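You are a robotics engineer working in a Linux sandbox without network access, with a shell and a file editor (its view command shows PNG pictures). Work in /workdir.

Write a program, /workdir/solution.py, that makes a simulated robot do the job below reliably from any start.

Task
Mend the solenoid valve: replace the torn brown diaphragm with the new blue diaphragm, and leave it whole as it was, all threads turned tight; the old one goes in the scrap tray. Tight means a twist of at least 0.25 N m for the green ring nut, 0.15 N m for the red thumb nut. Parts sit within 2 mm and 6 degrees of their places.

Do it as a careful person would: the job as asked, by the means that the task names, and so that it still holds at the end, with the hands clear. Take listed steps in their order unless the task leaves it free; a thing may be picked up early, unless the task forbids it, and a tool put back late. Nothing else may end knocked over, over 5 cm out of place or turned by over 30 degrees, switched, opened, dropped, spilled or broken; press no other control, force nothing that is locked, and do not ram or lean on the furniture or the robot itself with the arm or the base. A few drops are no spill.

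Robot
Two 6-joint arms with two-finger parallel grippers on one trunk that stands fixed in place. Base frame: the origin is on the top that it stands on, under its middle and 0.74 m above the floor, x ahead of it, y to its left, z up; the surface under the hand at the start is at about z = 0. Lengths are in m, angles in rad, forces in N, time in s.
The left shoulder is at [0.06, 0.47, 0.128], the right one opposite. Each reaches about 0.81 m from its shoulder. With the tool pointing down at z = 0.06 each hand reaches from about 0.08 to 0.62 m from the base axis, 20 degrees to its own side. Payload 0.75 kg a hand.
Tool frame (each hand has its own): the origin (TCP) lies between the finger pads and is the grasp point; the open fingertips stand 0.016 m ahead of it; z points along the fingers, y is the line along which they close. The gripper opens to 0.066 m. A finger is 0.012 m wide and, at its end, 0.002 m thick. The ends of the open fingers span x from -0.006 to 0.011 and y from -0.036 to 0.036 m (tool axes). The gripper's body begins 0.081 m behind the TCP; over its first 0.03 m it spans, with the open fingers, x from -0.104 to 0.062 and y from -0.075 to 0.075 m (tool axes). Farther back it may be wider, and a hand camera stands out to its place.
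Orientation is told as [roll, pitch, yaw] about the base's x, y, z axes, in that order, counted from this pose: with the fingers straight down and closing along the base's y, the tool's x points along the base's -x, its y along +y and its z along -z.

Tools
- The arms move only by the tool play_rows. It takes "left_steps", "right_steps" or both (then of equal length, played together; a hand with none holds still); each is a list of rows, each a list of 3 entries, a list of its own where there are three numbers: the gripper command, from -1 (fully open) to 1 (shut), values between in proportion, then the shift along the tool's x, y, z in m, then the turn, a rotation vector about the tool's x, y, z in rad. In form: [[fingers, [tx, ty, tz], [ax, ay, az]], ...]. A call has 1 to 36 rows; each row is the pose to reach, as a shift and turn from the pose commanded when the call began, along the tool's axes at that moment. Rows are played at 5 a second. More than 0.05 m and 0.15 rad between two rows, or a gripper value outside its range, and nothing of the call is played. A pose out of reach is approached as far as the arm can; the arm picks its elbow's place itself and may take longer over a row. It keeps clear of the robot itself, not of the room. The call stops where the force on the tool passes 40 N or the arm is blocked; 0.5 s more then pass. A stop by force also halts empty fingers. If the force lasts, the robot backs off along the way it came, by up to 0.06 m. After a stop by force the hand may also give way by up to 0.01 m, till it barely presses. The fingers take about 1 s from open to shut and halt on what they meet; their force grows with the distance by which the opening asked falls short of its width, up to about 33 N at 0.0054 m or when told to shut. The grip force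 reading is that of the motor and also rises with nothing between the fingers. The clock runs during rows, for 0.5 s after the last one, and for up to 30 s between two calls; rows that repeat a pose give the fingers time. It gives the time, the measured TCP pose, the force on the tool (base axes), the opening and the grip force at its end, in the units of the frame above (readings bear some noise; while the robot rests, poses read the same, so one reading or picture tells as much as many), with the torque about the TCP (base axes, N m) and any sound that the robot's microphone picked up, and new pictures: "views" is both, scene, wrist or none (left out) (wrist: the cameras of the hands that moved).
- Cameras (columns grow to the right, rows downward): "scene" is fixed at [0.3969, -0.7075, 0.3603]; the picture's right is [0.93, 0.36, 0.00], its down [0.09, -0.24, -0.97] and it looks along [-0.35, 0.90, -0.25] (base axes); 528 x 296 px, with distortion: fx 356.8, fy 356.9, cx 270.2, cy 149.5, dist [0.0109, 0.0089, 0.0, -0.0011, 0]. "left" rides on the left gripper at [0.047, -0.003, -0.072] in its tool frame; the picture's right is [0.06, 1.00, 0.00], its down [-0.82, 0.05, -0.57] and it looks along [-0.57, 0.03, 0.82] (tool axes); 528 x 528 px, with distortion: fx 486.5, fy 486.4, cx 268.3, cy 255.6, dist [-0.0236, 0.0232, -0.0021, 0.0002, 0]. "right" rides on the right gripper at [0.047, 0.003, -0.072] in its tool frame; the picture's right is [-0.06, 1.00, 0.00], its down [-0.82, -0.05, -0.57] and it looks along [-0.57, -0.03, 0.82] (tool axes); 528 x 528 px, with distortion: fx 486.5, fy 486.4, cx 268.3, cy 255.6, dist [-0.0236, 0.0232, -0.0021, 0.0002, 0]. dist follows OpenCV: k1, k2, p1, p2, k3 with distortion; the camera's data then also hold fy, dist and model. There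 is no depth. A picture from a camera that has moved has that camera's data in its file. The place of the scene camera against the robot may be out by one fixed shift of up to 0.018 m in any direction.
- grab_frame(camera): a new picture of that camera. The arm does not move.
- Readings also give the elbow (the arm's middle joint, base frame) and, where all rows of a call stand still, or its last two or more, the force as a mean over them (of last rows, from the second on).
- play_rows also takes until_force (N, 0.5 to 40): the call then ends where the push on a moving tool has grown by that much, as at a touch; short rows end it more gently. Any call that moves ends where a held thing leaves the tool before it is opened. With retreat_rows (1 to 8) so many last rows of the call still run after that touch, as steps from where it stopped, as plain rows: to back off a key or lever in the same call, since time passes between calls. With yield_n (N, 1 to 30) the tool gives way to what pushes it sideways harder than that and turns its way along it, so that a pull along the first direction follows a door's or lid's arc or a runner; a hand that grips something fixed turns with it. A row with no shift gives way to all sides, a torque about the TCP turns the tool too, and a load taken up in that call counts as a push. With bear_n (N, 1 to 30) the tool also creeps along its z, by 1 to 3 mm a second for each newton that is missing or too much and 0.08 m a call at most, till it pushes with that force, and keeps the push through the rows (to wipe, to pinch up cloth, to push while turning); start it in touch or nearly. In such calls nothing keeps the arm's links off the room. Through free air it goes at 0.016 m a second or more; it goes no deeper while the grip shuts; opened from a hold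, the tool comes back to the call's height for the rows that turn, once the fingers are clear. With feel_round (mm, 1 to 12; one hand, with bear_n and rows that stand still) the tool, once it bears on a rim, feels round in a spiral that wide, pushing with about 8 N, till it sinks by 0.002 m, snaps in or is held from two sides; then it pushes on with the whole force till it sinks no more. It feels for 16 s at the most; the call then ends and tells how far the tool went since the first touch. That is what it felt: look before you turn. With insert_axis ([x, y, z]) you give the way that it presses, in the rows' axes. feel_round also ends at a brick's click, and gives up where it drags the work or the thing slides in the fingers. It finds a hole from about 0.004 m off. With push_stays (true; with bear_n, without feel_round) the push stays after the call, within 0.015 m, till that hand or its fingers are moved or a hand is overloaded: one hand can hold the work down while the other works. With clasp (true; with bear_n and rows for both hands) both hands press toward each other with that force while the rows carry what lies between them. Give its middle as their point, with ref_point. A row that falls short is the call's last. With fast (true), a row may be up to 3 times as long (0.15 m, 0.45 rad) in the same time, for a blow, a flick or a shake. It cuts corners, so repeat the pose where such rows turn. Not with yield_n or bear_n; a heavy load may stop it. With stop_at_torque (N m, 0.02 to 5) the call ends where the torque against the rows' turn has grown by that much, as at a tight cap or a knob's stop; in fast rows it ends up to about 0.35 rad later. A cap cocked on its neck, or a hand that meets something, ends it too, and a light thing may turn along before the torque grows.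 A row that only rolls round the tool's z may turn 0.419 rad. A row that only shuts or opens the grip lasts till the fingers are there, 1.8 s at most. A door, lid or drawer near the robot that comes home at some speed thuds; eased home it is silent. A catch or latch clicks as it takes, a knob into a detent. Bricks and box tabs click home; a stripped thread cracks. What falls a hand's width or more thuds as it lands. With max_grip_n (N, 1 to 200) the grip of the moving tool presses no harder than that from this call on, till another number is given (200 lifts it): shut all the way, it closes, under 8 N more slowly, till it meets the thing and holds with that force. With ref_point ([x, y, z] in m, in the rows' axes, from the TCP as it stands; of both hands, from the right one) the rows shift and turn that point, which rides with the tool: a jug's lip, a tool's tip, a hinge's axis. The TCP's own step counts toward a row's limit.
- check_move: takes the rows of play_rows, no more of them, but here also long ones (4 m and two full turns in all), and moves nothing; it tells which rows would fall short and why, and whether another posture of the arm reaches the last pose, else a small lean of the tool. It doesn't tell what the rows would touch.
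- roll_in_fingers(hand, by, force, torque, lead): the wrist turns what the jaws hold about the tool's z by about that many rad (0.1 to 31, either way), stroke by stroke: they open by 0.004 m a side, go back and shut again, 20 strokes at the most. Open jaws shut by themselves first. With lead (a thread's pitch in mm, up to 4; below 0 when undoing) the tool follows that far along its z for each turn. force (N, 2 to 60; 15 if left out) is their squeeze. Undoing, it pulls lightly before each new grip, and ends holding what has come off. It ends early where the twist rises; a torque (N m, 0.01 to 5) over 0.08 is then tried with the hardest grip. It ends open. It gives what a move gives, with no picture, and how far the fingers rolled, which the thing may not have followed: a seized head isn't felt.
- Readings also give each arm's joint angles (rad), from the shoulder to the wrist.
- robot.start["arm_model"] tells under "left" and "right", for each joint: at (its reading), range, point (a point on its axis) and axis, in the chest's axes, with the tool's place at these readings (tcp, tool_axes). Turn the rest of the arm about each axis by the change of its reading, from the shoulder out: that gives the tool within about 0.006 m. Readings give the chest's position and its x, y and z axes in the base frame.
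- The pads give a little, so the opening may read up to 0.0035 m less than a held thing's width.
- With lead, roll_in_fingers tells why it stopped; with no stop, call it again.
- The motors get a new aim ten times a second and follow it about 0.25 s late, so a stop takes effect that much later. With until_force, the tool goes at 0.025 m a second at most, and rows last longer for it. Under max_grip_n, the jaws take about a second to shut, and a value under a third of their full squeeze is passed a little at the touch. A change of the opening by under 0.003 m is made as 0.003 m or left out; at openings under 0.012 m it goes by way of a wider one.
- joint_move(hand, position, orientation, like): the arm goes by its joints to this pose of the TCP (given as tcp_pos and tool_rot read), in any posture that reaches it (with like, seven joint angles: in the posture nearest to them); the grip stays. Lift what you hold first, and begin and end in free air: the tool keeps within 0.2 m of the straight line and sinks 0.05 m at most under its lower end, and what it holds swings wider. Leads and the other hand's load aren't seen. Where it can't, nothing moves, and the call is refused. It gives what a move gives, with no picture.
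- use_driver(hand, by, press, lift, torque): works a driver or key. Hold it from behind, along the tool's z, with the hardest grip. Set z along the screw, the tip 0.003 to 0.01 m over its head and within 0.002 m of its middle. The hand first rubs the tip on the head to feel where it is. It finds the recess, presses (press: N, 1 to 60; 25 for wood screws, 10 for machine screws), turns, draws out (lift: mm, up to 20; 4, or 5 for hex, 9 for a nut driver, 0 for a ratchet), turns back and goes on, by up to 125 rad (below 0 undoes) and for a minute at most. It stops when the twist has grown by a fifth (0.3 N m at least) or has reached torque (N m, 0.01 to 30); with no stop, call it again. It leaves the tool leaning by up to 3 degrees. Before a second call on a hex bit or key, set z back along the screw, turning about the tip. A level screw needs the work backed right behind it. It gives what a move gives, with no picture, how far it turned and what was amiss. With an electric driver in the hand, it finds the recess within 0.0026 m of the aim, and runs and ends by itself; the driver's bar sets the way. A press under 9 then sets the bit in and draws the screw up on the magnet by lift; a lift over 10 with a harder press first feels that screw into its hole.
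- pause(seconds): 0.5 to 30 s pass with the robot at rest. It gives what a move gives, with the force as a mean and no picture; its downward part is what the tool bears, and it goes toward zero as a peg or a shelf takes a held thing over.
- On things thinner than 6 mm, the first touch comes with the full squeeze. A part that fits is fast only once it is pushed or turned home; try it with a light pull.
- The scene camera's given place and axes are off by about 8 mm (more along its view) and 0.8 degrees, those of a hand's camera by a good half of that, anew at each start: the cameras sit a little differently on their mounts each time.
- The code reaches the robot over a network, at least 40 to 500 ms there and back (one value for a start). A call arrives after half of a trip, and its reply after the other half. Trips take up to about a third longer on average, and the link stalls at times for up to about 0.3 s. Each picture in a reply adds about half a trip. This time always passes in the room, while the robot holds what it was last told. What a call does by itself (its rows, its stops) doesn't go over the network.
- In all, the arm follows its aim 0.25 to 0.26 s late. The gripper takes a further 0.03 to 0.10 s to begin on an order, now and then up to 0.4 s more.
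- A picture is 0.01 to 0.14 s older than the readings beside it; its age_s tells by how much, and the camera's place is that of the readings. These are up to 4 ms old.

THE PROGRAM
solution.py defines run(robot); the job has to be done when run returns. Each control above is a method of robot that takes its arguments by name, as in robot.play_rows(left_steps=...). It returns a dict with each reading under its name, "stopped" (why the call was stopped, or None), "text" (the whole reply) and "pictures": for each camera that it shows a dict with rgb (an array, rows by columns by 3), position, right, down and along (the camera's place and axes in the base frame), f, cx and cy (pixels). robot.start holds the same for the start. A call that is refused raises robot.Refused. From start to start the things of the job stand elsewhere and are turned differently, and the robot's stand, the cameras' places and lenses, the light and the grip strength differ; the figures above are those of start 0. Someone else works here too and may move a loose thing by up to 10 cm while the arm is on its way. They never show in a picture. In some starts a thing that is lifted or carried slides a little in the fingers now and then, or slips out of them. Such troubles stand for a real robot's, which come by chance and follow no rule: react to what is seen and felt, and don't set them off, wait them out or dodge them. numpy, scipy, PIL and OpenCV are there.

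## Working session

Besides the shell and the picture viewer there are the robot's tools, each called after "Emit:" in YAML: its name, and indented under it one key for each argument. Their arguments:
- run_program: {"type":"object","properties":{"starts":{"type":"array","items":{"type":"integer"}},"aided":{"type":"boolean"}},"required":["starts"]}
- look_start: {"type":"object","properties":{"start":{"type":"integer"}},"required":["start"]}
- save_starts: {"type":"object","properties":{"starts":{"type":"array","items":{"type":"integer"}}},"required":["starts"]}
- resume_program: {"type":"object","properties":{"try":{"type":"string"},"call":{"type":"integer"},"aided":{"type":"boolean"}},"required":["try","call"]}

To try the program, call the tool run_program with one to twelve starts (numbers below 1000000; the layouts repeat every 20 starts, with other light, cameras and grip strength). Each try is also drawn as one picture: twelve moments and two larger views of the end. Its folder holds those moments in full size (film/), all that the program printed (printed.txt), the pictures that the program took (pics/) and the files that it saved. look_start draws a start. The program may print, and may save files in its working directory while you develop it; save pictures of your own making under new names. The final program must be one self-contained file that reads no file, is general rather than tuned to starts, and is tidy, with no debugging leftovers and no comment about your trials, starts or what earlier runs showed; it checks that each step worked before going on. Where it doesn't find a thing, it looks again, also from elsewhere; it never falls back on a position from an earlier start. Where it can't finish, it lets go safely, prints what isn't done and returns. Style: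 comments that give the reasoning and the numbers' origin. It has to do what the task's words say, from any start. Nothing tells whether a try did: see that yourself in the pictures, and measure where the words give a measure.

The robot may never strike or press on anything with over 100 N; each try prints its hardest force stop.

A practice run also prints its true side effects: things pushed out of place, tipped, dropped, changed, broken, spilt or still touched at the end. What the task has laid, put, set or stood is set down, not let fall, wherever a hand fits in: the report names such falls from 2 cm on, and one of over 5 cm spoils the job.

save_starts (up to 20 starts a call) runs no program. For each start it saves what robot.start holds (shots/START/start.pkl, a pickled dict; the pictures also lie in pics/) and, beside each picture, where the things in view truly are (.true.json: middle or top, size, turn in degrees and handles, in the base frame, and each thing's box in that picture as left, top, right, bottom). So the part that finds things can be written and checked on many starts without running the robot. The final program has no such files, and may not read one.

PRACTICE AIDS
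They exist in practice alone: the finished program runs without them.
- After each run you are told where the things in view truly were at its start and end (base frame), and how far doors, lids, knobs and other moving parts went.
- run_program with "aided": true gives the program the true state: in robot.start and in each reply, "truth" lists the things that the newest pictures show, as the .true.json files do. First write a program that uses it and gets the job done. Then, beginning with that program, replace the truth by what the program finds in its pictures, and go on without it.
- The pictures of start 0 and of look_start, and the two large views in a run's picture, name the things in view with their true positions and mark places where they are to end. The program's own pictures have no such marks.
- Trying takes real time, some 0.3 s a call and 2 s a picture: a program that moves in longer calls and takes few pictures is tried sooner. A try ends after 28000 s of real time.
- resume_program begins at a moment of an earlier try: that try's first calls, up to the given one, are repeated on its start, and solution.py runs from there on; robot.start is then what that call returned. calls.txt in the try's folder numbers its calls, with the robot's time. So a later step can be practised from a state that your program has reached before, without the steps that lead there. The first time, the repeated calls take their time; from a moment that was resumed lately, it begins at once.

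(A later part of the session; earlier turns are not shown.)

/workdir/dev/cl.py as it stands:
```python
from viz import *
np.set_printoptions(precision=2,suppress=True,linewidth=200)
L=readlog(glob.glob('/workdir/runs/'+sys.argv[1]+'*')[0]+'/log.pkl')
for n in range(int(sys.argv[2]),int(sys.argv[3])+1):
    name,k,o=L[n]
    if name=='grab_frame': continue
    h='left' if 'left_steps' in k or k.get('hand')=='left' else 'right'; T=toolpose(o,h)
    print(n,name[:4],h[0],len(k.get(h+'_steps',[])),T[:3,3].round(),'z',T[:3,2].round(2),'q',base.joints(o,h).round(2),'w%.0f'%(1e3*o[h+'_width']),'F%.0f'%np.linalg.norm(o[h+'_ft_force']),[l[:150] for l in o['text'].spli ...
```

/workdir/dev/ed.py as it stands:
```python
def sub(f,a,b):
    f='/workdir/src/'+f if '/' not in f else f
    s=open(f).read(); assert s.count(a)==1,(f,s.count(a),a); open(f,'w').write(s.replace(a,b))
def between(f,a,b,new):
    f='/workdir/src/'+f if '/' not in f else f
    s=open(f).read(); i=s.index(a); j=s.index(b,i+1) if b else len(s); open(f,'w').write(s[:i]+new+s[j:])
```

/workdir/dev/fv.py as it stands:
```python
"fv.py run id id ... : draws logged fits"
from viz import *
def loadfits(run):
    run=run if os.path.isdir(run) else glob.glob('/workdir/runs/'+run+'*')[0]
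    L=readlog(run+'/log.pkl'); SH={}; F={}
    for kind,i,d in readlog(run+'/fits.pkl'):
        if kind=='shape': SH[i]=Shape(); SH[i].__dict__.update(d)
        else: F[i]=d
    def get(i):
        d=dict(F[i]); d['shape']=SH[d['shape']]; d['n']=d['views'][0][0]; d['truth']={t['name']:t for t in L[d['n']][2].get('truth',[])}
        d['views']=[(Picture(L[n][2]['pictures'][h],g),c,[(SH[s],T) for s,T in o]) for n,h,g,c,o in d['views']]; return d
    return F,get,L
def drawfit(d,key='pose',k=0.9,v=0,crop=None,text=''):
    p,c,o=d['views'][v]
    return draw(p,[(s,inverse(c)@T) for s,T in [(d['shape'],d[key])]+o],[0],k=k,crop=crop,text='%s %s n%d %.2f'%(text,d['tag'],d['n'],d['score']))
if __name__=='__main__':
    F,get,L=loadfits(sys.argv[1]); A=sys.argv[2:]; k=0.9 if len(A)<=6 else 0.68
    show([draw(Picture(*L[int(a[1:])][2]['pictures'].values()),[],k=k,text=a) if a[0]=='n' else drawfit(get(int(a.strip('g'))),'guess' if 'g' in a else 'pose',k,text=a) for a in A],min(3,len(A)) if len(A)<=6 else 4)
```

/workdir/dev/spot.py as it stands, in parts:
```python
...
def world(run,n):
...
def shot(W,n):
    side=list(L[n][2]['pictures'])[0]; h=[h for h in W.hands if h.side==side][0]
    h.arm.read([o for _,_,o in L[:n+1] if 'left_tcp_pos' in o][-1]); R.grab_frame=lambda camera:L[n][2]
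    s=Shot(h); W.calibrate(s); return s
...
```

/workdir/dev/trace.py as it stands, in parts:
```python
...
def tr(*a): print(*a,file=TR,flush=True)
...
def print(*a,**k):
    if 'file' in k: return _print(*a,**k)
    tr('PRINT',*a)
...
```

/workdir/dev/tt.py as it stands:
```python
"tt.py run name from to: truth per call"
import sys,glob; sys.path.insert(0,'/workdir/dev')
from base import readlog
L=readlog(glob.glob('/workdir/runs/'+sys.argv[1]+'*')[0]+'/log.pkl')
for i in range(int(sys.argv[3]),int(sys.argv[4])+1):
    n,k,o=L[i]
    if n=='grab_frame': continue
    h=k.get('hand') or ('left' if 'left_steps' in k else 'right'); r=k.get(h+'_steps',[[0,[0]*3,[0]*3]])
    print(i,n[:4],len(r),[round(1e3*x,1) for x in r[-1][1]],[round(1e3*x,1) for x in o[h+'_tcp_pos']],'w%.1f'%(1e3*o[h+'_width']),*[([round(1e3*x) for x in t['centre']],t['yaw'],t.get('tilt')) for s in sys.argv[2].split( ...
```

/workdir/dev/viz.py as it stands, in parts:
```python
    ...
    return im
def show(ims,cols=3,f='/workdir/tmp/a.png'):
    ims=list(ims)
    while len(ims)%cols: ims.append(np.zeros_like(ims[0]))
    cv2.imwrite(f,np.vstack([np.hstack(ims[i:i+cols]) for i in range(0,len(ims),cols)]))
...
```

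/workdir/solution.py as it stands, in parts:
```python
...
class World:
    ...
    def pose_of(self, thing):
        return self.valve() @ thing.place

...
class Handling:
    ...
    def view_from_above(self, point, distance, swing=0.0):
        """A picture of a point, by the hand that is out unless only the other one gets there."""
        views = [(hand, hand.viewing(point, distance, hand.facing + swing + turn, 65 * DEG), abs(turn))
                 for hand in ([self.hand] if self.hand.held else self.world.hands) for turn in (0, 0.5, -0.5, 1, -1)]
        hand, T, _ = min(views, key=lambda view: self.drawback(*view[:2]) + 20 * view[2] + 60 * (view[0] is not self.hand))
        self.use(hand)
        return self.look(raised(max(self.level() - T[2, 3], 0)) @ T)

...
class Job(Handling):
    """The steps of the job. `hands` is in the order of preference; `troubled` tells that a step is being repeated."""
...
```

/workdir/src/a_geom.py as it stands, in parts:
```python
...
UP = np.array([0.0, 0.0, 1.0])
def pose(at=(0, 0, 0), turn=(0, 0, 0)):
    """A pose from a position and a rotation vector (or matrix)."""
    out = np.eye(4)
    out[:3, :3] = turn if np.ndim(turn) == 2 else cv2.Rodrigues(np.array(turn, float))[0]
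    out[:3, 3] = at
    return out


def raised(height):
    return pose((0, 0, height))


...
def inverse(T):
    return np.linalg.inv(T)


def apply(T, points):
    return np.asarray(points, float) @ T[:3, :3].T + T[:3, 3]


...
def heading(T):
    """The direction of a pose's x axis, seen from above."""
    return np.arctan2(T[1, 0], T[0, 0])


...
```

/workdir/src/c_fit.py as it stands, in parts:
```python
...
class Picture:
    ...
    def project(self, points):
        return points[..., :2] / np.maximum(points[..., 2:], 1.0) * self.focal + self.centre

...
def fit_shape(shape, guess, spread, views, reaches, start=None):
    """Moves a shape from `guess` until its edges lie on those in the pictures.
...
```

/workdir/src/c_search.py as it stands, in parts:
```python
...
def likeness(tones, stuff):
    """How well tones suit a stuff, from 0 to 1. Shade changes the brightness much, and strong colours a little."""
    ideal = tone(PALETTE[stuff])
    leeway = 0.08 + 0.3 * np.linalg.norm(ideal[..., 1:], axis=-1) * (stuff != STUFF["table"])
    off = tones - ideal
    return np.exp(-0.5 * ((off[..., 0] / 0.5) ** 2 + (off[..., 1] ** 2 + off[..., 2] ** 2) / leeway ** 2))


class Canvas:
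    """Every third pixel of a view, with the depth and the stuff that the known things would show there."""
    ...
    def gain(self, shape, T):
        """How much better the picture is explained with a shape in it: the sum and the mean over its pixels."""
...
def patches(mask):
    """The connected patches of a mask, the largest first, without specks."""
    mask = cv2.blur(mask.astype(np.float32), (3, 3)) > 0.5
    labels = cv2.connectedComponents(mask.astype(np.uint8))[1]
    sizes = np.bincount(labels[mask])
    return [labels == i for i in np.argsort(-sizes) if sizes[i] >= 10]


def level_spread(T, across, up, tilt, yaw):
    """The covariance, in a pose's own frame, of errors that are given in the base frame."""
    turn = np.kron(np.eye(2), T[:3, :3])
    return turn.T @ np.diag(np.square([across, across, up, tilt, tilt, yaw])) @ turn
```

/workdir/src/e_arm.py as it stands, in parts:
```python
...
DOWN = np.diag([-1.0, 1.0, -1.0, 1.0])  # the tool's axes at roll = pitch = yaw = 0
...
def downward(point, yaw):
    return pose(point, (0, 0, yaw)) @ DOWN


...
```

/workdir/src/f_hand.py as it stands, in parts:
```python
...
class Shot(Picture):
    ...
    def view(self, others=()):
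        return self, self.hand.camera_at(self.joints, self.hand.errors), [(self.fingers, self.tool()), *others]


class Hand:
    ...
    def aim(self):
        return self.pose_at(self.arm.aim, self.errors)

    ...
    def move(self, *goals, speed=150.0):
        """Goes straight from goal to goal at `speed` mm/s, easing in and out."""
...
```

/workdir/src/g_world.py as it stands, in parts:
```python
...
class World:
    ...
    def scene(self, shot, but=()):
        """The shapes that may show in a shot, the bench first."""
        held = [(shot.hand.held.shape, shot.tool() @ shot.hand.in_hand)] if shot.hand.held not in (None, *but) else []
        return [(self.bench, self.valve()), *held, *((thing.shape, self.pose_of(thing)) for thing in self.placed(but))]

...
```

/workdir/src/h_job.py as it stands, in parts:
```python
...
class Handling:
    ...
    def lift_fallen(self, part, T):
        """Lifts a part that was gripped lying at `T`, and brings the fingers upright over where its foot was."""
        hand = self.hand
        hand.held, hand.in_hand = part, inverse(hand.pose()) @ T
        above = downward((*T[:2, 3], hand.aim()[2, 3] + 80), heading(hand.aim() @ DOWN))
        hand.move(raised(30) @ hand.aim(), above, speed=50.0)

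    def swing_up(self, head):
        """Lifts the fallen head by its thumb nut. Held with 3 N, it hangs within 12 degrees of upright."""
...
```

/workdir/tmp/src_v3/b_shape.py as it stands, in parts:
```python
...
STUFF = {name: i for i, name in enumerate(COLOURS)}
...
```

```bash
cd /workdir/dev && python3 - <<'E'
from ed import *
between('h_job.py','    def lift_fallen(','    def swing_up(','''    def lift_fallen(self, part, T):
        """Lifts a part that was gripped lying at `T` straight up, and brings the fingers upright."""
        hand, here = self.hand, self.hand.aim()
        hand.held, hand.in_hand = part, inverse(hand.pose()) @ T
        hand.move(raised(30) @ here, downward(here[:3, 3] + 80 * UP, heading(here @ DOWN)), speed=40.0)

''')
E
cat > sps.py <<'E'
from spot import *
run=glob.glob('/workdir/runs/055_start149')[0]
W=world(run,326); th=W.spring; th.place=None
for n in (326,328,330,332):
    s=shot(W,n); c=Canvas(s.view(W.scene(s,[th])))
    T=pose((263,250,0))
    un=(likeness(c.tones, th.colour) > c.explained + 0.3) & (c.stuff != STUFF["finger"])
    px=s.project(apply(inverse(c.camera)@T,(0,0,10)))
    print(n,px.round(),[(int(p.sum()),(np.argwhere(p).mean(0)[::-1]*3+1).round()) for p in patches(un)[:8]])
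    f=fit_shape(th.shape,T,level_spread(T,3.6,4,.03,.12),[c.view],(30,12,4))
    print('   ',c.gain(th.shape,T),f.score,f.count,f.pose[:3,3].round(1),c.gain(th.shape,f.pose))
    cv2.imwrite('/workdir/tmp/s%d.png'%n,np.vstack([cv2.resize(x,(300,300),interpolation=0) for x in (s.rgb[int(px[1])-45:int(px[1])+45,int(px[0])-45:int(px[0])+45,::-1],np.dstack([un*255.]*3)[int(px[1]/3)-15:int(px[1]/3)+15,int(px[0]/3)-15:int(px[0]/3)+15])]))
cv2.imwrite('/workdir/tmp/a.png',np.hstack([cv2.imread('/workdir/tmp/s%d.png'%n) for n in (326,328,330,332)]))
E
python3 sps.py 055_start149
```

```text
326 [265. 174.] [(47, array([269., 175.]))]
    (np.float64(6.460835552827363), np.float64(0.08283122503624825)) 0.6610169491525424 59 [266.4 250.4   1.9] (np.float64(25.93747372174081), np.float64(0.3242184215217601))
328 [358. 218.] [(369, array([364., 512.])), (275, array([474., 505.])), (37, array([494., 466.])), (28, array([366., 229.])), (11, array([473., 465.]))]
    (np.float64(7.341511231608574), np.float64(0.08438518657021349)) 0.7083333333333334 48 [265.6 250.2   1.8] (np.float64(20.47541250165456), np.float64(0.22500453298521494))
330 [183. 221.] [(76, array([ 92., 442.])), (36, array([ 49., 425.])), (27, array([180., 226.])), (26, array([191., 208.]))]
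    (np.float64(16.386210882389662), np.float64(0.19053733584174026)) 0.8245614035087719 57 [265.4 249.7  -0.8] (np.float64(35.416745677652315), np.float64(0.4118226241587479))
332 [145. 236.] [(998, array([269., 486.])), (303, array([427., 404.])), (188, array([364., 486.])), (118, array([453., 482.])), (55, array([442., 518.])), (43, array([147., 243.])), (39, array([169., 522.])), (25, array([459., 411.]))]
    (np.float64(1.7563339381742047), np.float64(0.0351266787634841)) 0.8421052631578947 19 [267.5 249.4   1.2] (np.float64(15.330106923362782), np.float64(0.30660213846725565))[ WARN:0@0.765] global loadsave.cpp:1063 imwrite_ Unsupported depth image for selected encoder is fallbacked to CV_8U.
```

View /workdir/tmp/a.png

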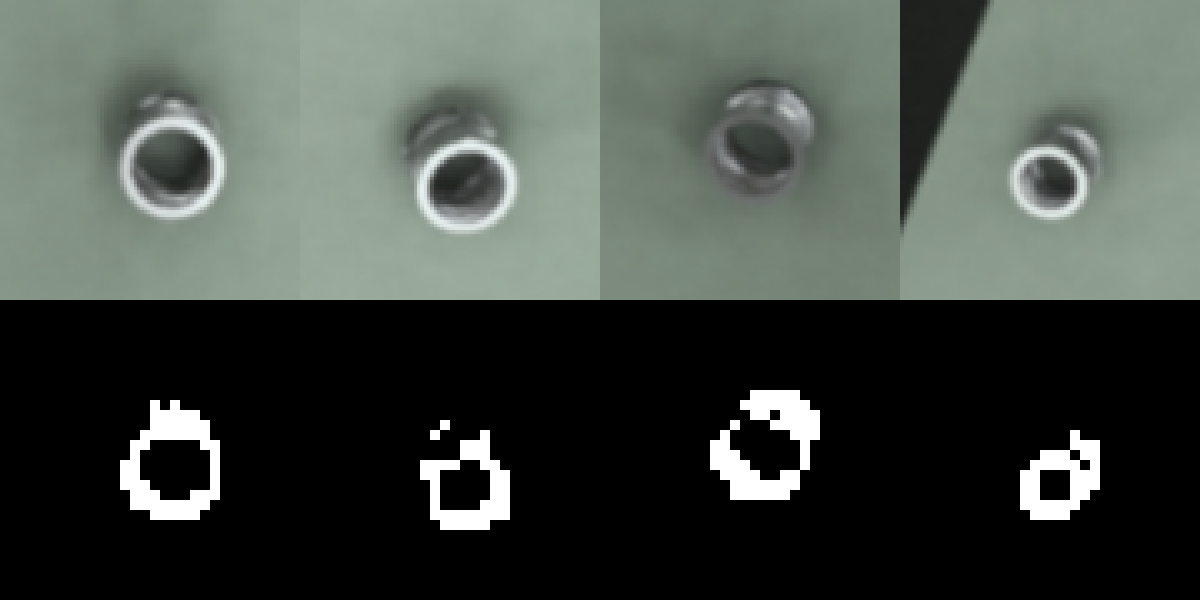

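```bash
cd /workdir && cat dev/main.py dev/trace.py; cat > dev/views.py <<'E'
_scrap=Job.scrap
def scrap(J):
    W=J.world
    if not hasattr(J,'_v'):
        J._v=1; rng=np.random.default_rng(1)
        for nm in ('spring','plate','head','new'):
            th=getattr(W,nm); mid=apply(W.pose_of(th),(0,0,th.height/2)); ns=[]
            near=160+max(2*th.radius,1.6*th.height)
            for sw in (0,1.1,-1.1) if nm in('spring','plate') else (0,):
                for d,o in ((320,60),(near,5)):
                    ns.append(J.view_from_above(mid+np.r_[rng.uniform(-o,o,2),0],d,sw).n)
            tr('DATA',nm,ns,apply(W.pose_of(th),(0,0,th.heart)).round(1).tolist())
    _scrap(J)
Job.scrap=scrap
E
./mk; cat dev/views.py >> solution.py
```

```text
def run(robot): traced(robot,lambda r:Job(r).run())
import pickle,os,time,traceback,sys
np.set_printoptions(precision=2,suppress=True,linewidth=220)
TR=open('trace.txt','w')
def tr(*a): print(*a,file=TR,flush=True)
_print=print
def print(*a,**k):
    if 'file' in k: return _print(*a,**k)
    tr('PRINT',*a)
class Log:
    def __init__(s,robot):
        s.r=robot; s.start=robot.start; s.Refused=robot.Refused; s.f=open('log.pkl','wb'); s.n=0; s.last=robot.start; s.t=0
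        pickle.dump(('start',{},robot.start),s.f); s.f.flush()
    def __getattr__(s,name):
        if name.startswith('__'): raise AttributeError(name)
        def f(**k):
            o=getattr(s.r,name)(**k)
            s.n+=1; s.last=o; s.t=o.get('time_s',s.t)
            pickle.dump((name,k,o),s.f); s.f.flush()
            if o.get('stopped'): tr('STOPPED',s.n,o['stopped'])
            extra=[l for l in o['text'].split('\n') if not l.startswith(('time_s','left_','right_','chest','taken','pictures','left joints','right joints','stops so','stopped'))]
            if extra: tr('TEXT',s.n,extra)
            return o
        return f
TN={'valve head':'bonnet','spring':'spring'}
def true_of(name):
    for t in LOG.last.get('truth',[]):
        if TN.get(name,name) in t['name'] and t.get('centre') is not None:
            return 'TRUE %d %d foot %d yaw %d tilt %s'%(round(t['centre'][0]*1e3),round(t['centre'][1]*1e3),round(t['foot_top_z'][0]*1e3),t['yaw'],t.get('tilt'))
    return ''
def ps(T): return '%.1f %.1f %.1f yaw %.0f lean %.1f'%(*T[:3,3],heading(T)/DEG,lean(T)/DEG)
FITS=open('fits.pkl','wb'); LASTFIT=[None]; NFIT=[0]
def install():
    g=globals(); fs=fit_shape
    def plain(s): return s.__dict__
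    def logged(shape,guess,spread,views,reaches,start=None):
        f=fs(shape,guess,spread,views,reaches,start)
        if reaches[0]==40: LASTFIT[1:]=[f.score]
        if reaches[0]!=40 or f.score>LASTFIT[0][0].score+0.2: LASTFIT[0]=(f,shape,guess,spread,views,reaches)
        return f
    g['fit_shape']=logged
    ids={}
    def ref(s):
        if id(s) not in ids: ids[id(s)]=(len(ids),s); pickle.dump(('shape',ids[id(s)][0],plain(s)),FITS)
        return ids[id(s)][0]
    def keep(tag):
        f,shape,guess,spread,views,reaches=LASTFIT[0]; NFIT[0]+=1
        pickle.dump(('fit',NFIT[0],dict(tag=tag,shape=ref(shape),guess=guess,spread=spread,reaches=reaches,pose=f.pose,score=f.score,views=[(p.n,p.hand.side,p.hand.gains,c,[(ref(s),T) for s,T in o]) for p,c,o in views])),FITS); FITS.flush()
        return '#%d %.2f/%d'%(NFIT[0],f.score,f.count)
    si=Shot.__init__
    def init(s,hand): si(s,hand); s.n=LOG.n
    Shot.__init__=init
    def after(cls,name,fn,before=None):
        o=getattr(cls,name,None)
        if o is None: return
        def w(self,*a,**k):
            if before: before(self,*a,**k)
            r=o(self,*a,**k)
            if fn: fn(self,r,*a,**k)
            return r
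        setattr(cls,name,w)
    def cal(W,r,shot,*a):
        f,_,guess=LASTFIT[0][:3]
        if f.count>=40: d=to_vector(inverse(guess)@f.pose); tr(LOG.n,'  cal',shot.hand.side,'' if r else 'REJ',keep('cal'),d[:3].round(1),(d[3:]/DEG).round(1),'valve',W.state[:2].round(1))
    after(World,'calibrate',cal)
    def rel(W,T): return ps(pose(V0[:3,3],(0,0,heading(V0)))@inverse(W.valve())@T)
    after(World,'measure',lambda W,r,t,*a,**k:tr(LOG.n,' measure',t.name,r,keep(t.name),rel(W,LASTFIT[0][0].pose),true_of(t.name)))
    after(Handling,'regard',lambda J,r:J.hand.held and tr(LOG.n,' regard',keep('held'),J.hand.in_hand[:3,3].round(1),(J.hand.in_hand[:2,2]/DEG).round(1),'w %.1f'%J.hand.arm.width,rel(J.world,J.hand.pose()@J.hand.in_hand),true_of(J.hand.held.name),r,'%.2f'%LASTFIT[1]))
    after(Handling,'press',lambda J,r,goal,*a,**k:tr(LOG.n,' press',r,J.hand.miss(goal).round(1),J.hand.arm.reply[J.hand.side+'_ft_force'],true_of(J.hand.held.name)))
    after(Handling,'find',lambda J,r,t,*a,**k:tr(LOG.n,' found',t.name,rel(J.world,J.world.pose_of(t)),true_of(t.name)))
    after(Hand,'settle',lambda h,r,goal,*a,**k:tr(LOG.n,' settle',h.miss(goal).round(1)))
    def mark(name):
        def f(J,*a,**k):
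            tr(LOG.n,'==',name,*[getattr(x,'name',x) for x in a if not callable(x)],'t',LOG.t,J.hand and J.hand.side,'cpu %.0f'%time.process_time())
            if name not in ('pick','set_down','find','insert'): save(J,'s%d'%LOG.n)
        return f
    for n in ('undo_ring','park','scrap','fit_in','do_up_ring','do_up_thumb_nut','pick','set_down','find','insert','swing_up','tip_up'): after(Job,n,None,mark(n))
def save(J,name):
    W=J.world
    d=dict(state=W.state,cov=W.covariance,bare=W.bare,room=W.room,hand=J.hand and J.hand.side,order=[h.side for h in getattr(J,'hands',[])],places=[t.place for t in W.things],
      hands=[dict(mount=h.mount,last_look=h.last_look,gains=h.gains,in_hand=h.in_hand,held=h.held and W.things.index(h.held),arm={k:v for k,v in h.arm.__dict__.items() if k not in('robot','reply')}) for h in W.hands])
    pickle.dump(d,open('st_'+name+'.pkl','wb'))
def load(robot,run,n):
    global V0
    import glob
    for f in sorted(glob.glob('/workdir/runs/*_'+run.split('_')[-1]+'/log.pkl'))[::-1]:
        robot.start=pickle.load(open(f,'rb'))[2]
        if robot.start['time_s']==0: break
    setv0(robot.start); J=Job(robot); W=J.world; d=pickle.load(open(run+'/st_s%d.pkl'%n,'rb'))
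    W.state[:]=d['state']; W.covariance=d['cov']; W.bare=d['bare']; W.room=d['room']; H={h.side:h for h in W.hands}; J.hand=H.get(d['hand']); J.hands=[H[s] for s in d['order']]
    for t,p in zip(W.things,d['places']): t.place=p
    for h,e in zip(W.hands,d['hands']):
        h.arm.__dict__.update(e.pop('arm')); h.__dict__.update(e); h.held=W.things[e['held']] if e['held'] else None
    if W.ring.place is None: W.slide_ring(W.head,-5 if W.head.place is None else 4 if W.head.place[2,3]>50 else 0)
    return J
V0=np.eye(4)
def setv0(start):
    global V0
    for t in start.get('truth',[]):
        if 'ring' in t['name'] and 'green' in t['name']: V0=pose((t['centre'][0]*1e3,t['centre'][1]*1e3,0),(0,0,t['yaw']*DEG))
def traced(robot,body):
    global LOG
    LOG=Log(robot); setv0(robot.start); install()
    try: body(LOG)
    except Exception as e: tr(traceback.format_exc()); _print('FAILED',LOG.n,repr(e))
    tr('END',LOG.n,LOG.t,'cpu %.0f'%time.process_time())
```

Emit:
run_program:
  starts: [149,152,153,154,155,156,157,158,159,160]
  aided: true

```text
start 149: the program ran to its end; ended at 850 s after 537 calls; force stops 0; side effects: none; picture: runs/060_start149/film.png
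truly, at the start (base frame, m): new blue diaphragm middle [0.109, -0.155, 0.013], turned -118.0 degrees; grey valve bonnet middle [0.15, 0.1, 0.097], turned 90.0 degrees; solenoid coil middle [0.15, 0.109, 0.11], turned 90.0 degrees; green ring nut middle [0.15, 0.1, 0.065], turned 90.0 degrees; red thumb nut middle [0.15, 0.1, 0.13], turned 90.0 degrees; scrap tray middle [0.015, 0.251, 0.018], turned 91.0 degrees
truly, at the end (base frame, m): grey valve bonnet middle [0.15, 0.1, 0.097], turned 89.0 degrees; solenoid coil middle [0.15, 0.109, 0.11], turned 89.0 degrees; green ring nut middle [0.15, 0.1, 0.065], turned -130.0 degrees; red thumb nut middle [0.15, 0.1, 0.13], turned 88.0 degrees; torn brown diaphragm middle [0.014, 0.251, 0.017], turned 90.0 degrees; scrap tray middle [0.015, 0.251, 0.018], turned 91.0 degrees

start 152: the program ran to its end; ended at 743 s after 512 calls; force stops 0; side effects: none; picture: runs/060_start152/film.png
truly, at the start (base frame, m): new blue diaphragm middle [0.114, 0.223, 0.013], turned -132.0 degrees; grey valve bonnet middle [0.25, 0.0, 0.097], turned -90.0 degrees; solenoid coil middle [0.25, -0.009, 0.11], turned -90.0 degrees; green ring nut middle [0.25, 0.0, 0.065], turned -90.0 degrees; red thumb nut middle [0.25, 0.0, 0.13], turned -90.0 degrees; scrap tray middle [0.222, -0.262, 0.018], turned -60.0 degrees; leaflet middle [0.581, -0.11, 0.133], turned -105.0 degrees
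truly, at the end (base frame, m): grey valve bonnet middle [0.249, 0.0, 0.097], turned -90.0 degrees; solenoid coil middle [0.249, -0.009, 0.11], turned -90.0 degrees; green ring nut middle [0.25, 0.0, 0.065], turned 58.0 degrees; red thumb nut middle [0.249, 0.0, 0.13], turned -91.0 degrees; torn brown diaphragm middle [0.223, -0.26, 0.017], turned -89.0 degrees; scrap tray top [0.222, -0.262, 0.004], turned -60.0 degrees; scrap tray middle [0.222, -0.262, 0.018], turned -60.0 degrees

start 153: the program ran to its end; ended at 850 s after 549 calls; force stops 0; side effects: none; picture: runs/060_start153/film.png
truly, at the start (base frame, m): new blue diaphragm middle [0.137, 0.185, 0.013], turned -6.0 degrees; grey valve bonnet middle [0.3, 0.15, 0.097], turned -90.0 degrees; solenoid coil middle [0.3, 0.141, 0.11], turned -90.0 degrees; green ring nut middle [0.3, 0.15, 0.065], turned -90.0 degrees; red thumb nut middle [0.3, 0.15, 0.13], turned -90.0 degrees; scrap tray top [0.228, -0.108, 0.004], turned -81.0 degrees; leaflet middle [0.517, 0.281, 0.133], turned -99.0 degrees
truly, at the end (base frame, m): grey valve bonnet middle [0.3, 0.149, 0.097], turned -91.0 degrees; solenoid coil middle [0.3, 0.14, 0.11], turned -91.0 degrees; green ring nut middle [0.3, 0.15, 0.065], turned 43.0 degrees; red thumb nut middle [0.3, 0.149, 0.13], turned -91.0 degrees; torn brown diaphragm middle [0.228, -0.109, 0.017], turned -67.0 degrees; scrap tray top [0.228, -0.108, 0.004], turned -81.0 degrees; leaflet middle [0.517, 0.281, 0.133], turned -99.0 degrees; scrap tray middle [0.228, -0.108, 0.018], turned -81.0 degrees

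start 154: the program ran to its end; ended at 981 s after 632 calls; force stops 0; side effects: none; picture: runs/060_start154/film.png
truly, at the start (base frame, m): new blue diaphragm middle [0.126, 0.172, 0.013], turned -66.0 degrees; grey valve bonnet middle [0.3, 0.05, 0.097], turned -90.0 degrees; solenoid coil middle [0.3, 0.041, 0.11], turned -90.0 degrees; green ring nut middle [0.3, 0.05, 0.065], turned -90.0 degrees; red thumb nut middle [0.3, 0.05, 0.13], turned -90.0 degrees; scrap tray top [0.305, -0.177, 0.004], turned -90.0 degrees; scrap tray middle [0.305, -0.177, 0.018], turned -90.0 degrees; leaflet middle [0.692, -0.038, 0.133], turned -89.0 degrees
truly, at the end (base frame, m): grey valve bonnet middle [0.299, 0.05, 0.097], turned -90.0 degrees; solenoid coil middle [0.299, 0.041, 0.11], turned -90.0 degrees; green ring nut middle [0.3, 0.05, 0.065], turned 47.0 degrees; red thumb nut middle [0.299, 0.05, 0.13], turned -91.0 degrees; torn brown diaphragm middle [0.306, -0.175, 0.017], turned -44.0 degrees; scrap tray middle [0.306, -0.176, 0.018], turned -90.0 degrees

start 155: the program ran to its end; ended at 1022 s after 603 calls; force stops 0; side effects: none; picture: runs/060_start155/film.png
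truly, at the start (base frame, m): new blue diaphragm middle [0.321, -0.021, 0.013], turned 176.0 degrees; grey valve bonnet middle [0.15, 0.0, 0.097], turned 90.0 degrees; solenoid coil middle [0.15, 0.009, 0.11], turned 90.0 degrees; green ring nut middle [0.15, 0.0, 0.065], turned 90.0 degrees; red thumb nut middle [0.15, 0.0, 0.13], turned 90.0 degrees; scrap tray middle [0.134, 0.251, 0.018], turned 78.0 degrees
truly, at the end (base frame, m): grey valve bonnet middle [0.15, 0.0, 0.097], turned 89.0 degrees; solenoid coil middle [0.15, 0.01, 0.11], turned 89.0 degrees; green ring nut middle [0.15, 0.0, 0.065], turned -83.0 degrees; red thumb nut middle [0.15, 0.0, 0.13], turned 89.0 degrees; torn brown diaphragm middle [0.135, 0.25, 0.017], turned 66.0 degrees; scrap tray top [0.135, 0.249, 0.004], turned 78.0 degrees; scrap tray middle [0.135, 0.249, 0.018], turned 78.0 degrees

start 156: the program ran to its end; ended at 830 s after 533 calls; force stops 0; side effects: none; picture: runs/060_start156/film.png
truly, at the start (base frame, m): new blue diaphragm middle [0.196, -0.224, 0.013], turned 38.0 degrees; grey valve bonnet middle [0.15, 0.0, 0.097], turned 90.0 degrees; solenoid coil middle [0.15, 0.009, 0.11], turned 90.0 degrees; green ring nut middle [0.15, 0.0, 0.065], turned 90.0 degrees; red thumb nut middle [0.15, 0.0, 0.13], turned 90.0 degrees; scrap tray top [0.09, 0.229, 0.004], turned 118.0 degrees; scrap tray middle [0.09, 0.229, 0.018], turned 118.0 degrees
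truly, at the end (base frame, m): grey valve bonnet middle [0.15, 0.0, 0.097], turned 89.0 degrees; solenoid coil middle [0.15, 0.009, 0.11], turned 89.0 degrees; green ring nut middle [0.15, 0.0, 0.065], turned -130.0 degrees; red thumb nut middle [0.15, 0.0, 0.13], turned 89.0 degrees; torn brown diaphragm middle [0.089, 0.23, 0.017], turned 67.0 degrees; scrap tray top [0.09, 0.228, 0.004], turned 118.0 degrees; scrap tray middle [0.09, 0.228, 0.018], turned 118.0 degrees

start 157: the program ran to its end; ended at 897 s after 544 calls; force stops 0; side effects: none; picture: runs/060_start157/film.png
truly, at the start (base frame, m): new blue diaphragm middle [0.156, 0.188, 0.013], turned -114.0 degrees; grey valve bonnet middle [0.25, 0.1, 0.097], turned -90.0 degrees; solenoid coil middle [0.25, 0.091, 0.11], turned -90.0 degrees; green ring nut middle [0.25, 0.1, 0.065], turned -90.0 degrees; red thumb nut middle [0.25, 0.1, 0.13], turned -90.0 degrees; leaflet middle [0.498, 0.13, 0.133], turned -80.0 degrees; scrap tray middle [0.238, -0.171, 0.018], turned -76.0 degrees
truly, at the end (base frame, m): grey valve bonnet middle [0.249, 0.1, 0.097], turned -90.0 degrees; solenoid coil middle [0.249, 0.091, 0.11], turned -90.0 degrees; green ring nut middle [0.25, 0.1, 0.065], turned 52.0 degrees; red thumb nut middle [0.249, 0.1, 0.13], turned -91.0 degrees; torn brown diaphragm middle [0.239, -0.168, 0.017], turned -91.0 degrees; scrap tray middle [0.238, -0.171, 0.018], turned -76.0 degrees; leaflet middle [0.498, 0.13, 0.133], turned -80.0 degrees

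start 158: the program ran to its end; ended at 894 s after 612 calls; force stops 0; side effects: none; picture: runs/060_start158/film.png
truly, at the start (base frame, m): new blue diaphragm middle [0.154, 0.166, 0.013], turned 133.0 degrees; grey valve bonnet middle [0.3, 0.05, 0.097], turned -90.0 degrees; solenoid coil middle [0.3, 0.041, 0.11], turned -90.0 degrees; green ring nut middle [0.3, 0.05, 0.065], turned -90.0 degrees; red thumb nut middle [0.3, 0.05, 0.13], turned -90.0 degrees; scrap tray middle [0.236, -0.166, 0.018], turned -111.0 degrees; leaflet middle [0.673, -0.084, 0.133], turned -84.0 degrees
truly, at the end (base frame, m): grey valve bonnet middle [0.3, 0.051, 0.097], turned -90.0 degrees; solenoid coil middle [0.3, 0.041, 0.11], turned -90.0 degrees; green ring nut middle [0.3, 0.05, 0.065], turned 59.0 degrees; red thumb nut middle [0.3, 0.051, 0.13], turned -91.0 degrees; torn brown diaphragm middle [0.236, -0.165, 0.017], turned -67.0 degrees; scrap tray middle [0.237, -0.166, 0.018], turned -111.0 degrees

start 159: the program ran to its end; ended at 891 s after 586 calls; force stops 0; side effects: none; picture: runs/060_start159/film.png
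truly, at the start (base frame, m): new blue diaphragm middle [0.198, 0.253, 0.013], turned 81.0 degrees; grey valve bonnet middle [0.25, 0.0, 0.097], turned -90.0 degrees; solenoid coil middle [0.25, -0.009, 0.11], turned -90.0 degrees; green ring nut middle [0.25, 0.0, 0.065], turned -90.0 degrees; red thumb nut middle [0.25, 0.0, 0.13], turned -90.0 degrees; scrap tray top [0.137, -0.237, 0.004], turned -82.0 degrees; leaflet middle [0.524, 0.022, 0.133], turned -103.0 degrees; scrap tray middle [0.137, -0.237, 0.018], turned -82.0 degrees
truly, at the end (base frame, m): grey valve bonnet middle [0.251, 0.0, 0.097], turned -91.0 degrees; solenoid coil middle [0.251, -0.009, 0.11], turned -91.0 degrees; green ring nut middle [0.25, 0.0, 0.065], turned 64.0 degrees; red thumb nut middle [0.251, 0.0, 0.13], turned -91.0 degrees; torn brown diaphragm middle [0.139, -0.235, 0.017], turned -90.0 degrees; scrap tray top [0.137, -0.237, 0.004], turned -82.0 degrees; scrap tray middle [0.137, -0.237, 0.018], turned -82.0 degrees

start 160: the program ran to its end; ended at 876 s after 528 calls; force stops 0; side effects: none; picture: runs/060_start160/film.png
truly, at the start (base frame, m): new blue diaphragm middle [0.134, -0.232, 0.013], turned -95.0 degrees; grey valve bonnet middle [0.15, 0.0, 0.097], turned 90.0 degrees; solenoid coil middle [0.15, 0.009, 0.11], turned 90.0 degrees; green ring nut middle [0.15, 0.0, 0.065], turned 90.0 degrees; red thumb nut middle [0.15, 0.0, 0.13], turned 90.0 degrees; scrap tray top [0.112, 0.259, 0.004], turned 74.0 degrees; scrap tray middle [0.112, 0.259, 0.018], turned 74.0 degrees
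truly, at the end (base frame, m): grey valve bonnet middle [0.15, 0.0, 0.097], turned 90.0 degrees; solenoid coil middle [0.15, 0.01, 0.11], turned 90.0 degrees; green ring nut middle [0.15, 0.0, 0.065], turned -124.0 degrees; red thumb nut middle [0.15, 0.0, 0.13], turned 90.0 degrees; torn brown diaphragm middle [0.113, 0.258, 0.017], turned 90.0 degrees; scrap tray top [0.112, 0.259, 0.004], turned 74.0 degrees; scrap tray middle [0.112, 0.259, 0.018], turned 74.0 degrees
```

```bash
cd /workdir && N=16 W=130 ./sm 060
```

```text
## 060_start149
PRINT The valve is mended.
END 537 850.0 cpu 38
## 060_start152
PRINT The valve is mended.
END 512 742.9 cpu 48
## 060_start153
PRINT The valve is mended.
END 549 849.4 cpu 49
## 060_start154
279  measure new blue diaphragm False #92 0.00/167 125.0 174.1 0.0 yaw 1 lean 0.0 TRUE 180 194 foot 0 yaw -68 tilt 0
PRINT Trouble: the new blue diaphragm had moved
286  found new blue diaphragm 181.3 192.5 -1.5 yaw 0 lean 0.3 TRUE 180 194 foot 0 yaw -68 tilt 0
PRINT Trouble: the spring does not sit right
PRINT The valve is mended.
END 632 981.4 cpu 52
## 060_start155
PRINT Trouble: the spring does not sit right
PRINT The valve is mended.
END 603 1021.6 cpu 43
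## 060_start156
PRINT The valve is mended.
END 533 830.0 cpu 41
## 060_start157
PRINT The valve is mended.
END 544 896.6 cpu 50
## 060_start158
PRINT The valve is mended.
END 612 893.9 cpu 48
## 060_start159
PRINT Trouble: the hand did not get to its place
PRINT The valve is mended.
END 586 891.2 cpu 50
## 060_start160
PRINT The valve is mended.
END 528 875.8 cpu 39
```

```bash
cd /workdir && for r in 154 155; do grep -B9 -A3 "does not sit" runs/060_start$r/trace.txt | grep -v "  cal" | cut -c1-190; done; grep -B8 -A8 "did not get" runs/060_start159/trace.txt | cut -c1-190; grep -h "measure spring" runs/0[56]*/trace.txt | awk '$9>60 {print $4,$6,$9,$13,$18,$22}' | sort | head -20
```

```text
383  regard #117 0.84/100 [-0.5  0.1 15.9] [-0.2  0.1] w 16.2 298.3 51.5 120.0 yaw -90 lean 0.8 TRUE 299 51 foot 121 yaw -90 tilt 0 True 0.85
392  settle [ 0.1  0.4 -0.2]
393  regard #119 0.91/85 [-0.3  0.1 15.7] [-0.4  0.1] w 16.2 300.0 50.3 87.8 yaw -90 lean 0.2 TRUE 300 50 foot 88 yaw -90 tilt 1 True 0.93
397  press True [-1.7  0.7 -2.1] [-2.8, 7.2, 4.0] TRUE 299 50 foot 74 yaw -90 tilt 1
405  measure spring True #122 0.87/126 298.0 50.9 74.9 yaw -90 lean 0.4 TRUE 298 51 foot 74 yaw -90 tilt 0
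PRINT Trouble: the spring does not sit right
408 == fit_in spring t 614.5 left cpu 41
408 == park spring t 614.5 left cpu 41
408 == pick spring t 614.5 left cpu 41
353  regard #104 0.94/99 [-0.6 -0.3 18.5] [-0.2  0.9] w 15.8 151.1 -2.1 117.1 yaw 90 lean 0.7 TRUE 151 -2 foot 117 yaw 94 tilt 1 True 0.92
367  settle [-0.3  0.1 -2. ]
368  regard #106 0.98/98 [-0.4 -0.2 18.4] [-0.7  0.7] w 15.8 149.8 -0.1 86.2 yaw 89 lean 0.5 TRUE 150 0 foot 86 yaw 94 tilt 1 True 0.99
371  press True [-0.3 -0.2  1.8] [0.5, 3.6, 6.9] TRUE 150 0 foot 77 yaw 94 tilt 1
379  measure spring True #109 0.73/117 149.6 -1.5 76.1 yaw 89 lean 1.4 TRUE 150 0 foot 74 yaw 94 tilt 0
PRINT Trouble: the spring does not sit right
382 == fit_in spring t 626.9 right cpu 33
382 == park spring t 626.9 right cpu 33
382 == pick spring t 626.9 right cpu 33
358 == fit_in valve head t 528.1 left cpu 41
358 == pick valve head t 528.1 left cpu 41
361   cal left  #117 0.97/350 [ 0.6 -0.8  1.3] [ 0.1 -0.1 -0. ] valve [250.3   0.4]
361  measure valve head True #118 0.87/341 139.1 85.1 0.1 yaw -90 lean 0.4 TRUE 139 85 foot 0 yaw -90 tilt 0
376  settle [ 0.2 -0.5  0.1]
378 == insert t 556.8 left cpu 42
380   cal left  #119 0.94/86 [ 0.6  0.3 -0.1] [-0.  -0.1 -0. ] valve [250.4   0.3]
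380  regard #120 0.70/322 [-1.  -0.8 58.5] [0.6 0.8] w 30.7 247.8 -1.1 107.6 yaw -90 lean 0.5 TRUE 248 -1 foot 108 yaw -90 tilt 0 True 0.70
PRINT Trouble: the hand did not get to its place
395 == set_down [140.  85.   0.] t 581.5 left cpu 42
397   cal left  #121 0.85/117 [ 0.2 -0.8  0.8] [ 0.1 -0.1 -0.1] valve [250.3   0.4]
397  regard #122 0.84/332 [-2.9 -0.4 61. ] [2.1 0.5] w 30.7 140.4 83.7 33.2 yaw -90 lean 1.4 TRUE 139 85 foot 33 yaw -90 tilt 1 True 0.83
400  press True [-1.1 -0.5  0. ] [2.1, -7.4, 13.8] TRUE 139 85 foot 0 yaw -90 tilt 1
405 == fit_in valve head t 595.7 left cpu 43
407   cal left  #123 0.95/435 [-0.1  0.3 -0.2] [-0.1  0.1  0. ] valve [250.3   0.4]
409   cal left  #124 0.93/377 [-0.3 -0.2 -0.1] [-0.1  0.1  0.1] valve [250.3   0.4]
409  measure spring True #125 0.97/119 250.3 0.1 74.7 yaw -90 lean 0.6 TRUE 251 0 foot 74 yaw -87 tilt 0
True 0.69/117 74.8 0.5 74 0
True 0.73/117 76.1 1.4 74 0
True 0.73/60 74.2 0.1 74 0
True 0.75/101 75.0 0.5 74 0
True 0.78/55 74.0 0.1 74 0
True 0.79/52 73.9 0.1 74 0
True 0.79/67 73.8 0.1 74 0
True 0.80/60 74.1 0.1 74 0
True 0.80/60 75.4 1.5 74 0
True 0.82/123 74.7 0.8 74 0
True 0.84/123 74.8 0.6 74 0
True 0.85/124 74.2 0.8 74 0
True 0.85/130 75.4 1.0 74 0
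True 0.86/63 74.2 0.1 74 0
True 0.87/126 74.9 0.4 74 0
True 0.89/103 74.3 0.2 74 0
True 0.90/115 75.0 0.6 74 0
True 0.91/126 74.2 1.1 74 0
True 0.91/57 74.4 0.3 74 0
True 0.92/120 75.1 0.6 74 0
```

```bash
cd /workdir/dev && python3 tt.py 060_start159 bonnet,spring 361 396 | cut -c1-170; python3 cl.py 060_start159 380 394; python3 tt.py 060_start154 spring,plate,blue 393 404 | cut -c1-190;  python3 tt.py 060_start155 spring 353 372 | cut -c1-190
```

```text
362 play 2 [0.0, 0.0, -0.0] [136.3, 81.2, 106.6] w56.1 ([139, 85, 36], -90.0, 0)
363 play 6 [0.1, -1.1, 28.4] [137.3, 81.0, 79.0] w56.1 ([139, 85, 36], -90.0, 0)
364 play 3 [0.8, 0.8, 8.3] [137.3, 80.9, 71.8] w56.1 ([139, 85, 36], -90.0, 0)
365 play 2 [0.6, 0.6, 4.7] [137.8, 81.2, 66.7] w56.1 ([139, 85, 36], -90.0, 0)
366 play 2 [0.3, -0.3, 4.0] [137.9, 80.6, 62.4] w56.1 ([139, 85, 36], -90.0, 0)
367 play 6 [-6.4, 0.5, -47.7] [138.0, 80.5, 92.0] w56.1 ([139, 85, 36], -90.0, 0)
368 play 5 [5.9, -1.8, 30.5] [137.2, 80.6, 79.5] w56.1 ([139, 85, 36], -90.0, 0)
369 play 3 [1.2, 1.1, 8.7] [136.7, 82.0, 70.3] w56.1 ([139, 85, 36], -90.0, 0)
370 play 2 [-0.0, 1.2, 3.8] [137.9, 82.2, 66.6] w56.1 ([139, 85, 36], -90.0, 0)
371 play 2 [-0.4, -0.7, 4.0] [138.4, 80.6, 62.7] w56.1 ([139, 85, 36], -90.0, 0)
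372 play 6 [-5.4, -0.0, -47.1] [138.4, 82.2, 92.0] w56.1 ([139, 85, 36], -90.0, 0)
373 play 5 [5.9, -1.8, 30.5] [137.4, 81.9, 79.2] w56.1 ([139, 85, 36], -90.0, 0)
374 play 3 [-0.0, 0.3, 8.4] [137.4, 80.6, 70.9] w56.1 ([139, 85, 36], -90.0, 0)
375 play 2 [0.8, 0.5, 4.1] [137.1, 81.5, 66.8] w56.1 ([139, 85, 36], -90.0, 0)
376 play 2 [0.2, 0.8, 4.1] [137.8, 81.1, 62.8] w56.1 ([139, 85, 36], -90.0, 0)
377 play 2 [0.0, 0.0, -0.0] [138.9, 81.3, 62.0] w30.7 ([140, 85, 35], -90.0, 0)
378 play 4 [-5.5, 1.7, -28.6] [139.2, 82.6, 71.7] w30.7 ([140, 87, 45], -90.0, 0)
379 play 12 [-83.9, 111.8, -77.7] [247.3, -3.8, 170.0] w30.7 ([248, -1, 144], -90.0, 0)
381 play 5 [-0.0, -1.1, 9.2] [248.9, -3.6, 152.7] w30.7 ([250, -1, 126], -90.0, 1)
382 play 3 [0.5, 0.3, 9.7] [248.6, -2.8, 141.1] w30.7 ([250, 0, 115], -90.0, 1)
383 play 2 [-0.2, -0.0, 17.8] [249.1, -2.0, 135.6] w30.7 ([250, 1, 109], -90.0, 1)
384 play 2 [-1.1, -0.4, 1.4] [248.9, -2.7, 132.9] w31.0 ([250, 0, 107], -90.0, 3)
385 play 6 [1.3, 0.8, -52.6] [248.8, -2.8, 161.9] w30.7 ([250, -1, 136], -90.0, 3)
386 play 5 [1.4, -1.4, 20.3] [247.6, -3.0, 148.1] w30.7 ([248, -1, 122], -90.0, 3)
387 play 3 [0.2, 1.9, 24.6] [249.4, -3.8, 142.7] w30.7 ([251, -1, 116], -90.0, 3)
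388 play 2 [0.6, -0.1, -5.3] [249.9, -2.3, 137.5] w30.7 ([251, 0, 111], -90.0, 3)
389 play 2 [-1.1, -2.0, 11.7] [250.0, -2.6, 136.6] w30.7 ([251, 0, 110], -90.0, 3)
390 play 6 [0.8, 0.5, -51.2] [248.9, -2.7, 162.7] w30.7 ([250, 0, 136], -90.0, 3)
391 play 5 [1.4, -1.4, 20.2] [248.7, -3.3, 147.9] w30.7 ([250, -1, 122], -90.0, 3)
392 play 3 [0.2, 0.5, 11.9] [248.9, -3.7, 144.7] w30.7 ([250, -2, 119], -90.0, 4)
393 play 2 [0.5, 0.4, 4.0] [248.8, -3.8, 141.7] w30.7 ([250, -2, 115], -90.0, 4)
394 play 3 [0.5, 0.4, 8.1] [248.7, -1.9, 131.9] w30.7 ([250, 1, 105], -90.0, 0)
395 play 8 [-1.9, 2.3, -38.4] [249.6, -2.3, 177.6] w30.7 ([250, 0, 149], -90.0, 1)
396 play 11 [85.9, -116.1, 81.1] [138.0, 81.9, 98.0] w30.7 ([139, 85, 69], -90.0, 1)
381 play l 5 [249.  -4. 153.] z [ 0.04 -0.   -1.  ] q [ 1.21  0.55  1.03 -0.04  1.55 -0.36] w31 F19 []
382 play l 3 [249.  -3. 141.] z [ 0.04 -0.   -1.  ] q [ 1.21  0.55  1.07 -0.04  1.51 -0.36] w31 F21 []
383 play l 2 [249.  -2. 136.] z [ 0.04  0.01 -1.  ] q [ 1.21  0.56  1.07 -0.04  1.51 -0.36] w31 F6 []
384 play l 2 [249.  -3. 133.] z [ 0.04  0.02 -1.  ] q [ 1.21  0.56  1.07 -0.04  1.51 -0.36] w31 F13 []
385 play l 6 [249.  -3. 162.] z [ 0.04  0.01 -1.  ] q [ 1.21  0.55  1.   -0.04  1.59 -0.36] w31 F11 []
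386 play l 5 [248.  -3. 148.] z [ 0.04  0.   -1.  ] q [ 1.21  0.55  1.04 -0.04  1.54 -0.36] w31 F27 []
387 play l 3 [249.  -4. 143.] z [ 0.04  0.01 -1.  ] q [ 1.21  0.55  1.05 -0.04  1.53 -0.36] w31 F8 []
388 play l 2 [250.  -2. 138.] z [ 0.04  0.01 -1.  ] q [ 1.21  0.55  1.07 -0.04  1.52 -0.36] w31 F18 []
389 play l 2 [250.  -3. 137.] z [ 0.04  0.01 -1.  ] q [ 1.21  0.56  1.07 -0.04  1.51 -0.36] w31 F5 []
390 play l 6 [249.  -3. 163.] z [ 0.04  0.01 -1.  ] q [ 1.21  0.55  0.99 -0.04  1.6  -0.36] w31 F12 []
391 play l 5 [249.  -3. 148.] z [ 0.04  0.   -1.  ] q [ 1.21  0.55  1.04 -0.04  1.54 -0.36] w31 F27 []
392 play l 3 [249.  -4. 145.] z [ 0.04  0.   -1.  ] q [ 1.21  0.55  1.05 -0.04  1.53 -0.36] w31 F17 []
393 play l 2 [249.  -4. 142.] z [ 0.04  0.   -1.  ] q [ 1.21  0.55  1.06 -0.04  1.52 -0.36] w31 F17 []
394 play l 3 [249.  -2. 132.] z [ 0.04  0.01 -1.  ] q [ 1.21  0.55  1.09 -0.04  1.49 -0.36] w31 F15 []
394 play 3 [0.0, -0.1, 4.5] [300.8, 52.5, 99.6] w16.2 ([300, 50, 94], -90.0, 1) ([299, 50, 68], -85.0, 0) ([299, 50, 71], -65.0, 0)
395 play 3 [0.0, -0.1, 4.5] [300.2, 52.7, 93.6] w16.2 ([299, 50, 88], -90.0, 1) ([299, 50, 68], -85.0, 0) ([299, 50, 71], -65.0, 0)
396 play 3 [0.0, -0.1, 4.5] [299.9, 52.9, 89.5] w16.2 ([299, 50, 84], -90.0, 1) ([299, 50, 68], -85.0, 0) ([299, 50, 71], -65.0, 0)
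397 play 2 [0.0, -0.0, 0.3] [299.7, 53.1, 89.1] w16.2 ([299, 50, 84], -90.0, 1) ([299, 50, 68], -85.0, 0) ([299, 50, 71], -65.0, 0)
398 play 1 [-0.0, 0.0, -2.5] [299.4, 53.6, 89.1] w16.2 ([298, 51, 84], -90.0, 0) ([299, 50, 68], -85.0, 0) ([299, 50, 71], -65.0, 0)
399 play 2 [0.0, 0.0, -0.0] [299.1, 54.1, 88.1] w32.1 ([298, 51, 84], -90.0, 0) ([299, 50, 68], -85.0, 0) ([299, 50, 71], -65.0, 0)
400 play 7 [-1.3, 0.4, -66.0] [299.8, 52.0, 133.0] w32.1 ([298, 51, 84], -90.0, 0) ([299, 50, 68], -85.0, 0) ([299, 50, 71], -65.0, 0)
401 play 2 [0.0, -0.0, 0.0] [300.1, 52.0, 134.3] w66.0 ([298, 51, 84], -90.0, 0) ([299, 50, 68], -85.0, 0) ([299, 50, 71], -65.0, 0)
402 play 4 [-1.6, 2.7, 15.2] [301.6, 53.0, 137.3] w66.0 ([298, 51, 84], -90.0, 0) ([299, 50, 68], -85.0, 0) ([299, 50, 71], -65.0, 0)
404 play 11 [1.8, -0.0, 0.3] [302.0, 52.0, 137.5] w66.0 ([298, 51, 84], -90.0, 0) ([299, 50, 68], -85.0, 0) ([299, 50, 71], -65.0, 0)
354 play 5 [-0.3, -3.2, 18.5] [144.4, 1.9, 129.8] w15.8 ([150, 0, 114], 94.0, 1)
355 play 3 [-0.3, 0.0, 8.6] [143.8, 3.0, 121.8] w15.8 ([150, 0, 106], 94.0, 1)
356 play 2 [-1.0, -0.9, 4.4] [143.8, 3.0, 117.2] w15.8 ([150, 0, 102], 94.0, 1)
357 play 2 [-1.0, -0.9, 4.1] [145.2, 3.4, 112.6] w15.8 ([151, 1, 97], 94.0, 1)
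358 play 6 [2.1, 4.6, -54.1] [143.4, 3.2, 141.7] w15.8 ([149, 1, 126], 94.0, 0)
359 play 5 [0.8, -4.3, 36.8] [143.0, 2.9, 128.7] w15.8 ([149, 1, 113], 94.0, 1)
360 play 3 [-2.6, -2.0, 7.6] [145.3, 2.1, 123.0] w15.8 ([151, 0, 107], 94.0, 1)
361 play 3 [1.3, 0.7, 5.3] [145.2, 1.9, 116.7] w15.8 ([151, -1, 101], 94.0, 1)
362 play 2 [1.1, 0.9, 3.9] [145.4, 3.1, 113.2] w15.8 ([151, 0, 97], 94.0, 1)
363 play 6 [0.5, 3.4, -53.8] [144.5, 1.5, 141.5] w15.8 ([150, -1, 126], 94.0, 1)
364 play 5 [0.8, -4.3, 36.8] [144.1, 1.1, 129.5] w15.8 ([150, -1, 114], 94.0, 1)
365 play 3 [-0.7, 0.6, 8.4] [144.4, 3.3, 121.9] w15.8 ([150, 1, 106], 94.0, 1)
366 play 2 [-0.0, -0.7, 4.5] [144.4, 4.1, 117.4] w15.8 ([150, 1, 102], 94.0, 1)
367 play 2 [-0.1, -1.2, 4.2] [144.1, 2.7, 111.0] w15.8 ([150, 0, 95], 94.0, 1)
369 play 3 [-0.1, -0.2, 4.5] [143.9, 2.5, 106.9] w15.8 ([150, 0, 91], 94.0, 1)
370 play 3 [-0.1, -0.2, 4.5] [143.9, 2.5, 104.4] w15.8 ([150, 0, 89], 94.0, 1)
371 play 2 [-0.1, -0.2, 3.2] [143.9, 2.7, 102.6] w15.8 ([150, 0, 87], 94.0, 1)
372 play 1 [0.0, 0.1, -2.5] [143.9, 2.6, 102.5] w15.8 ([150, 0, 87], 94.0, 1)
```

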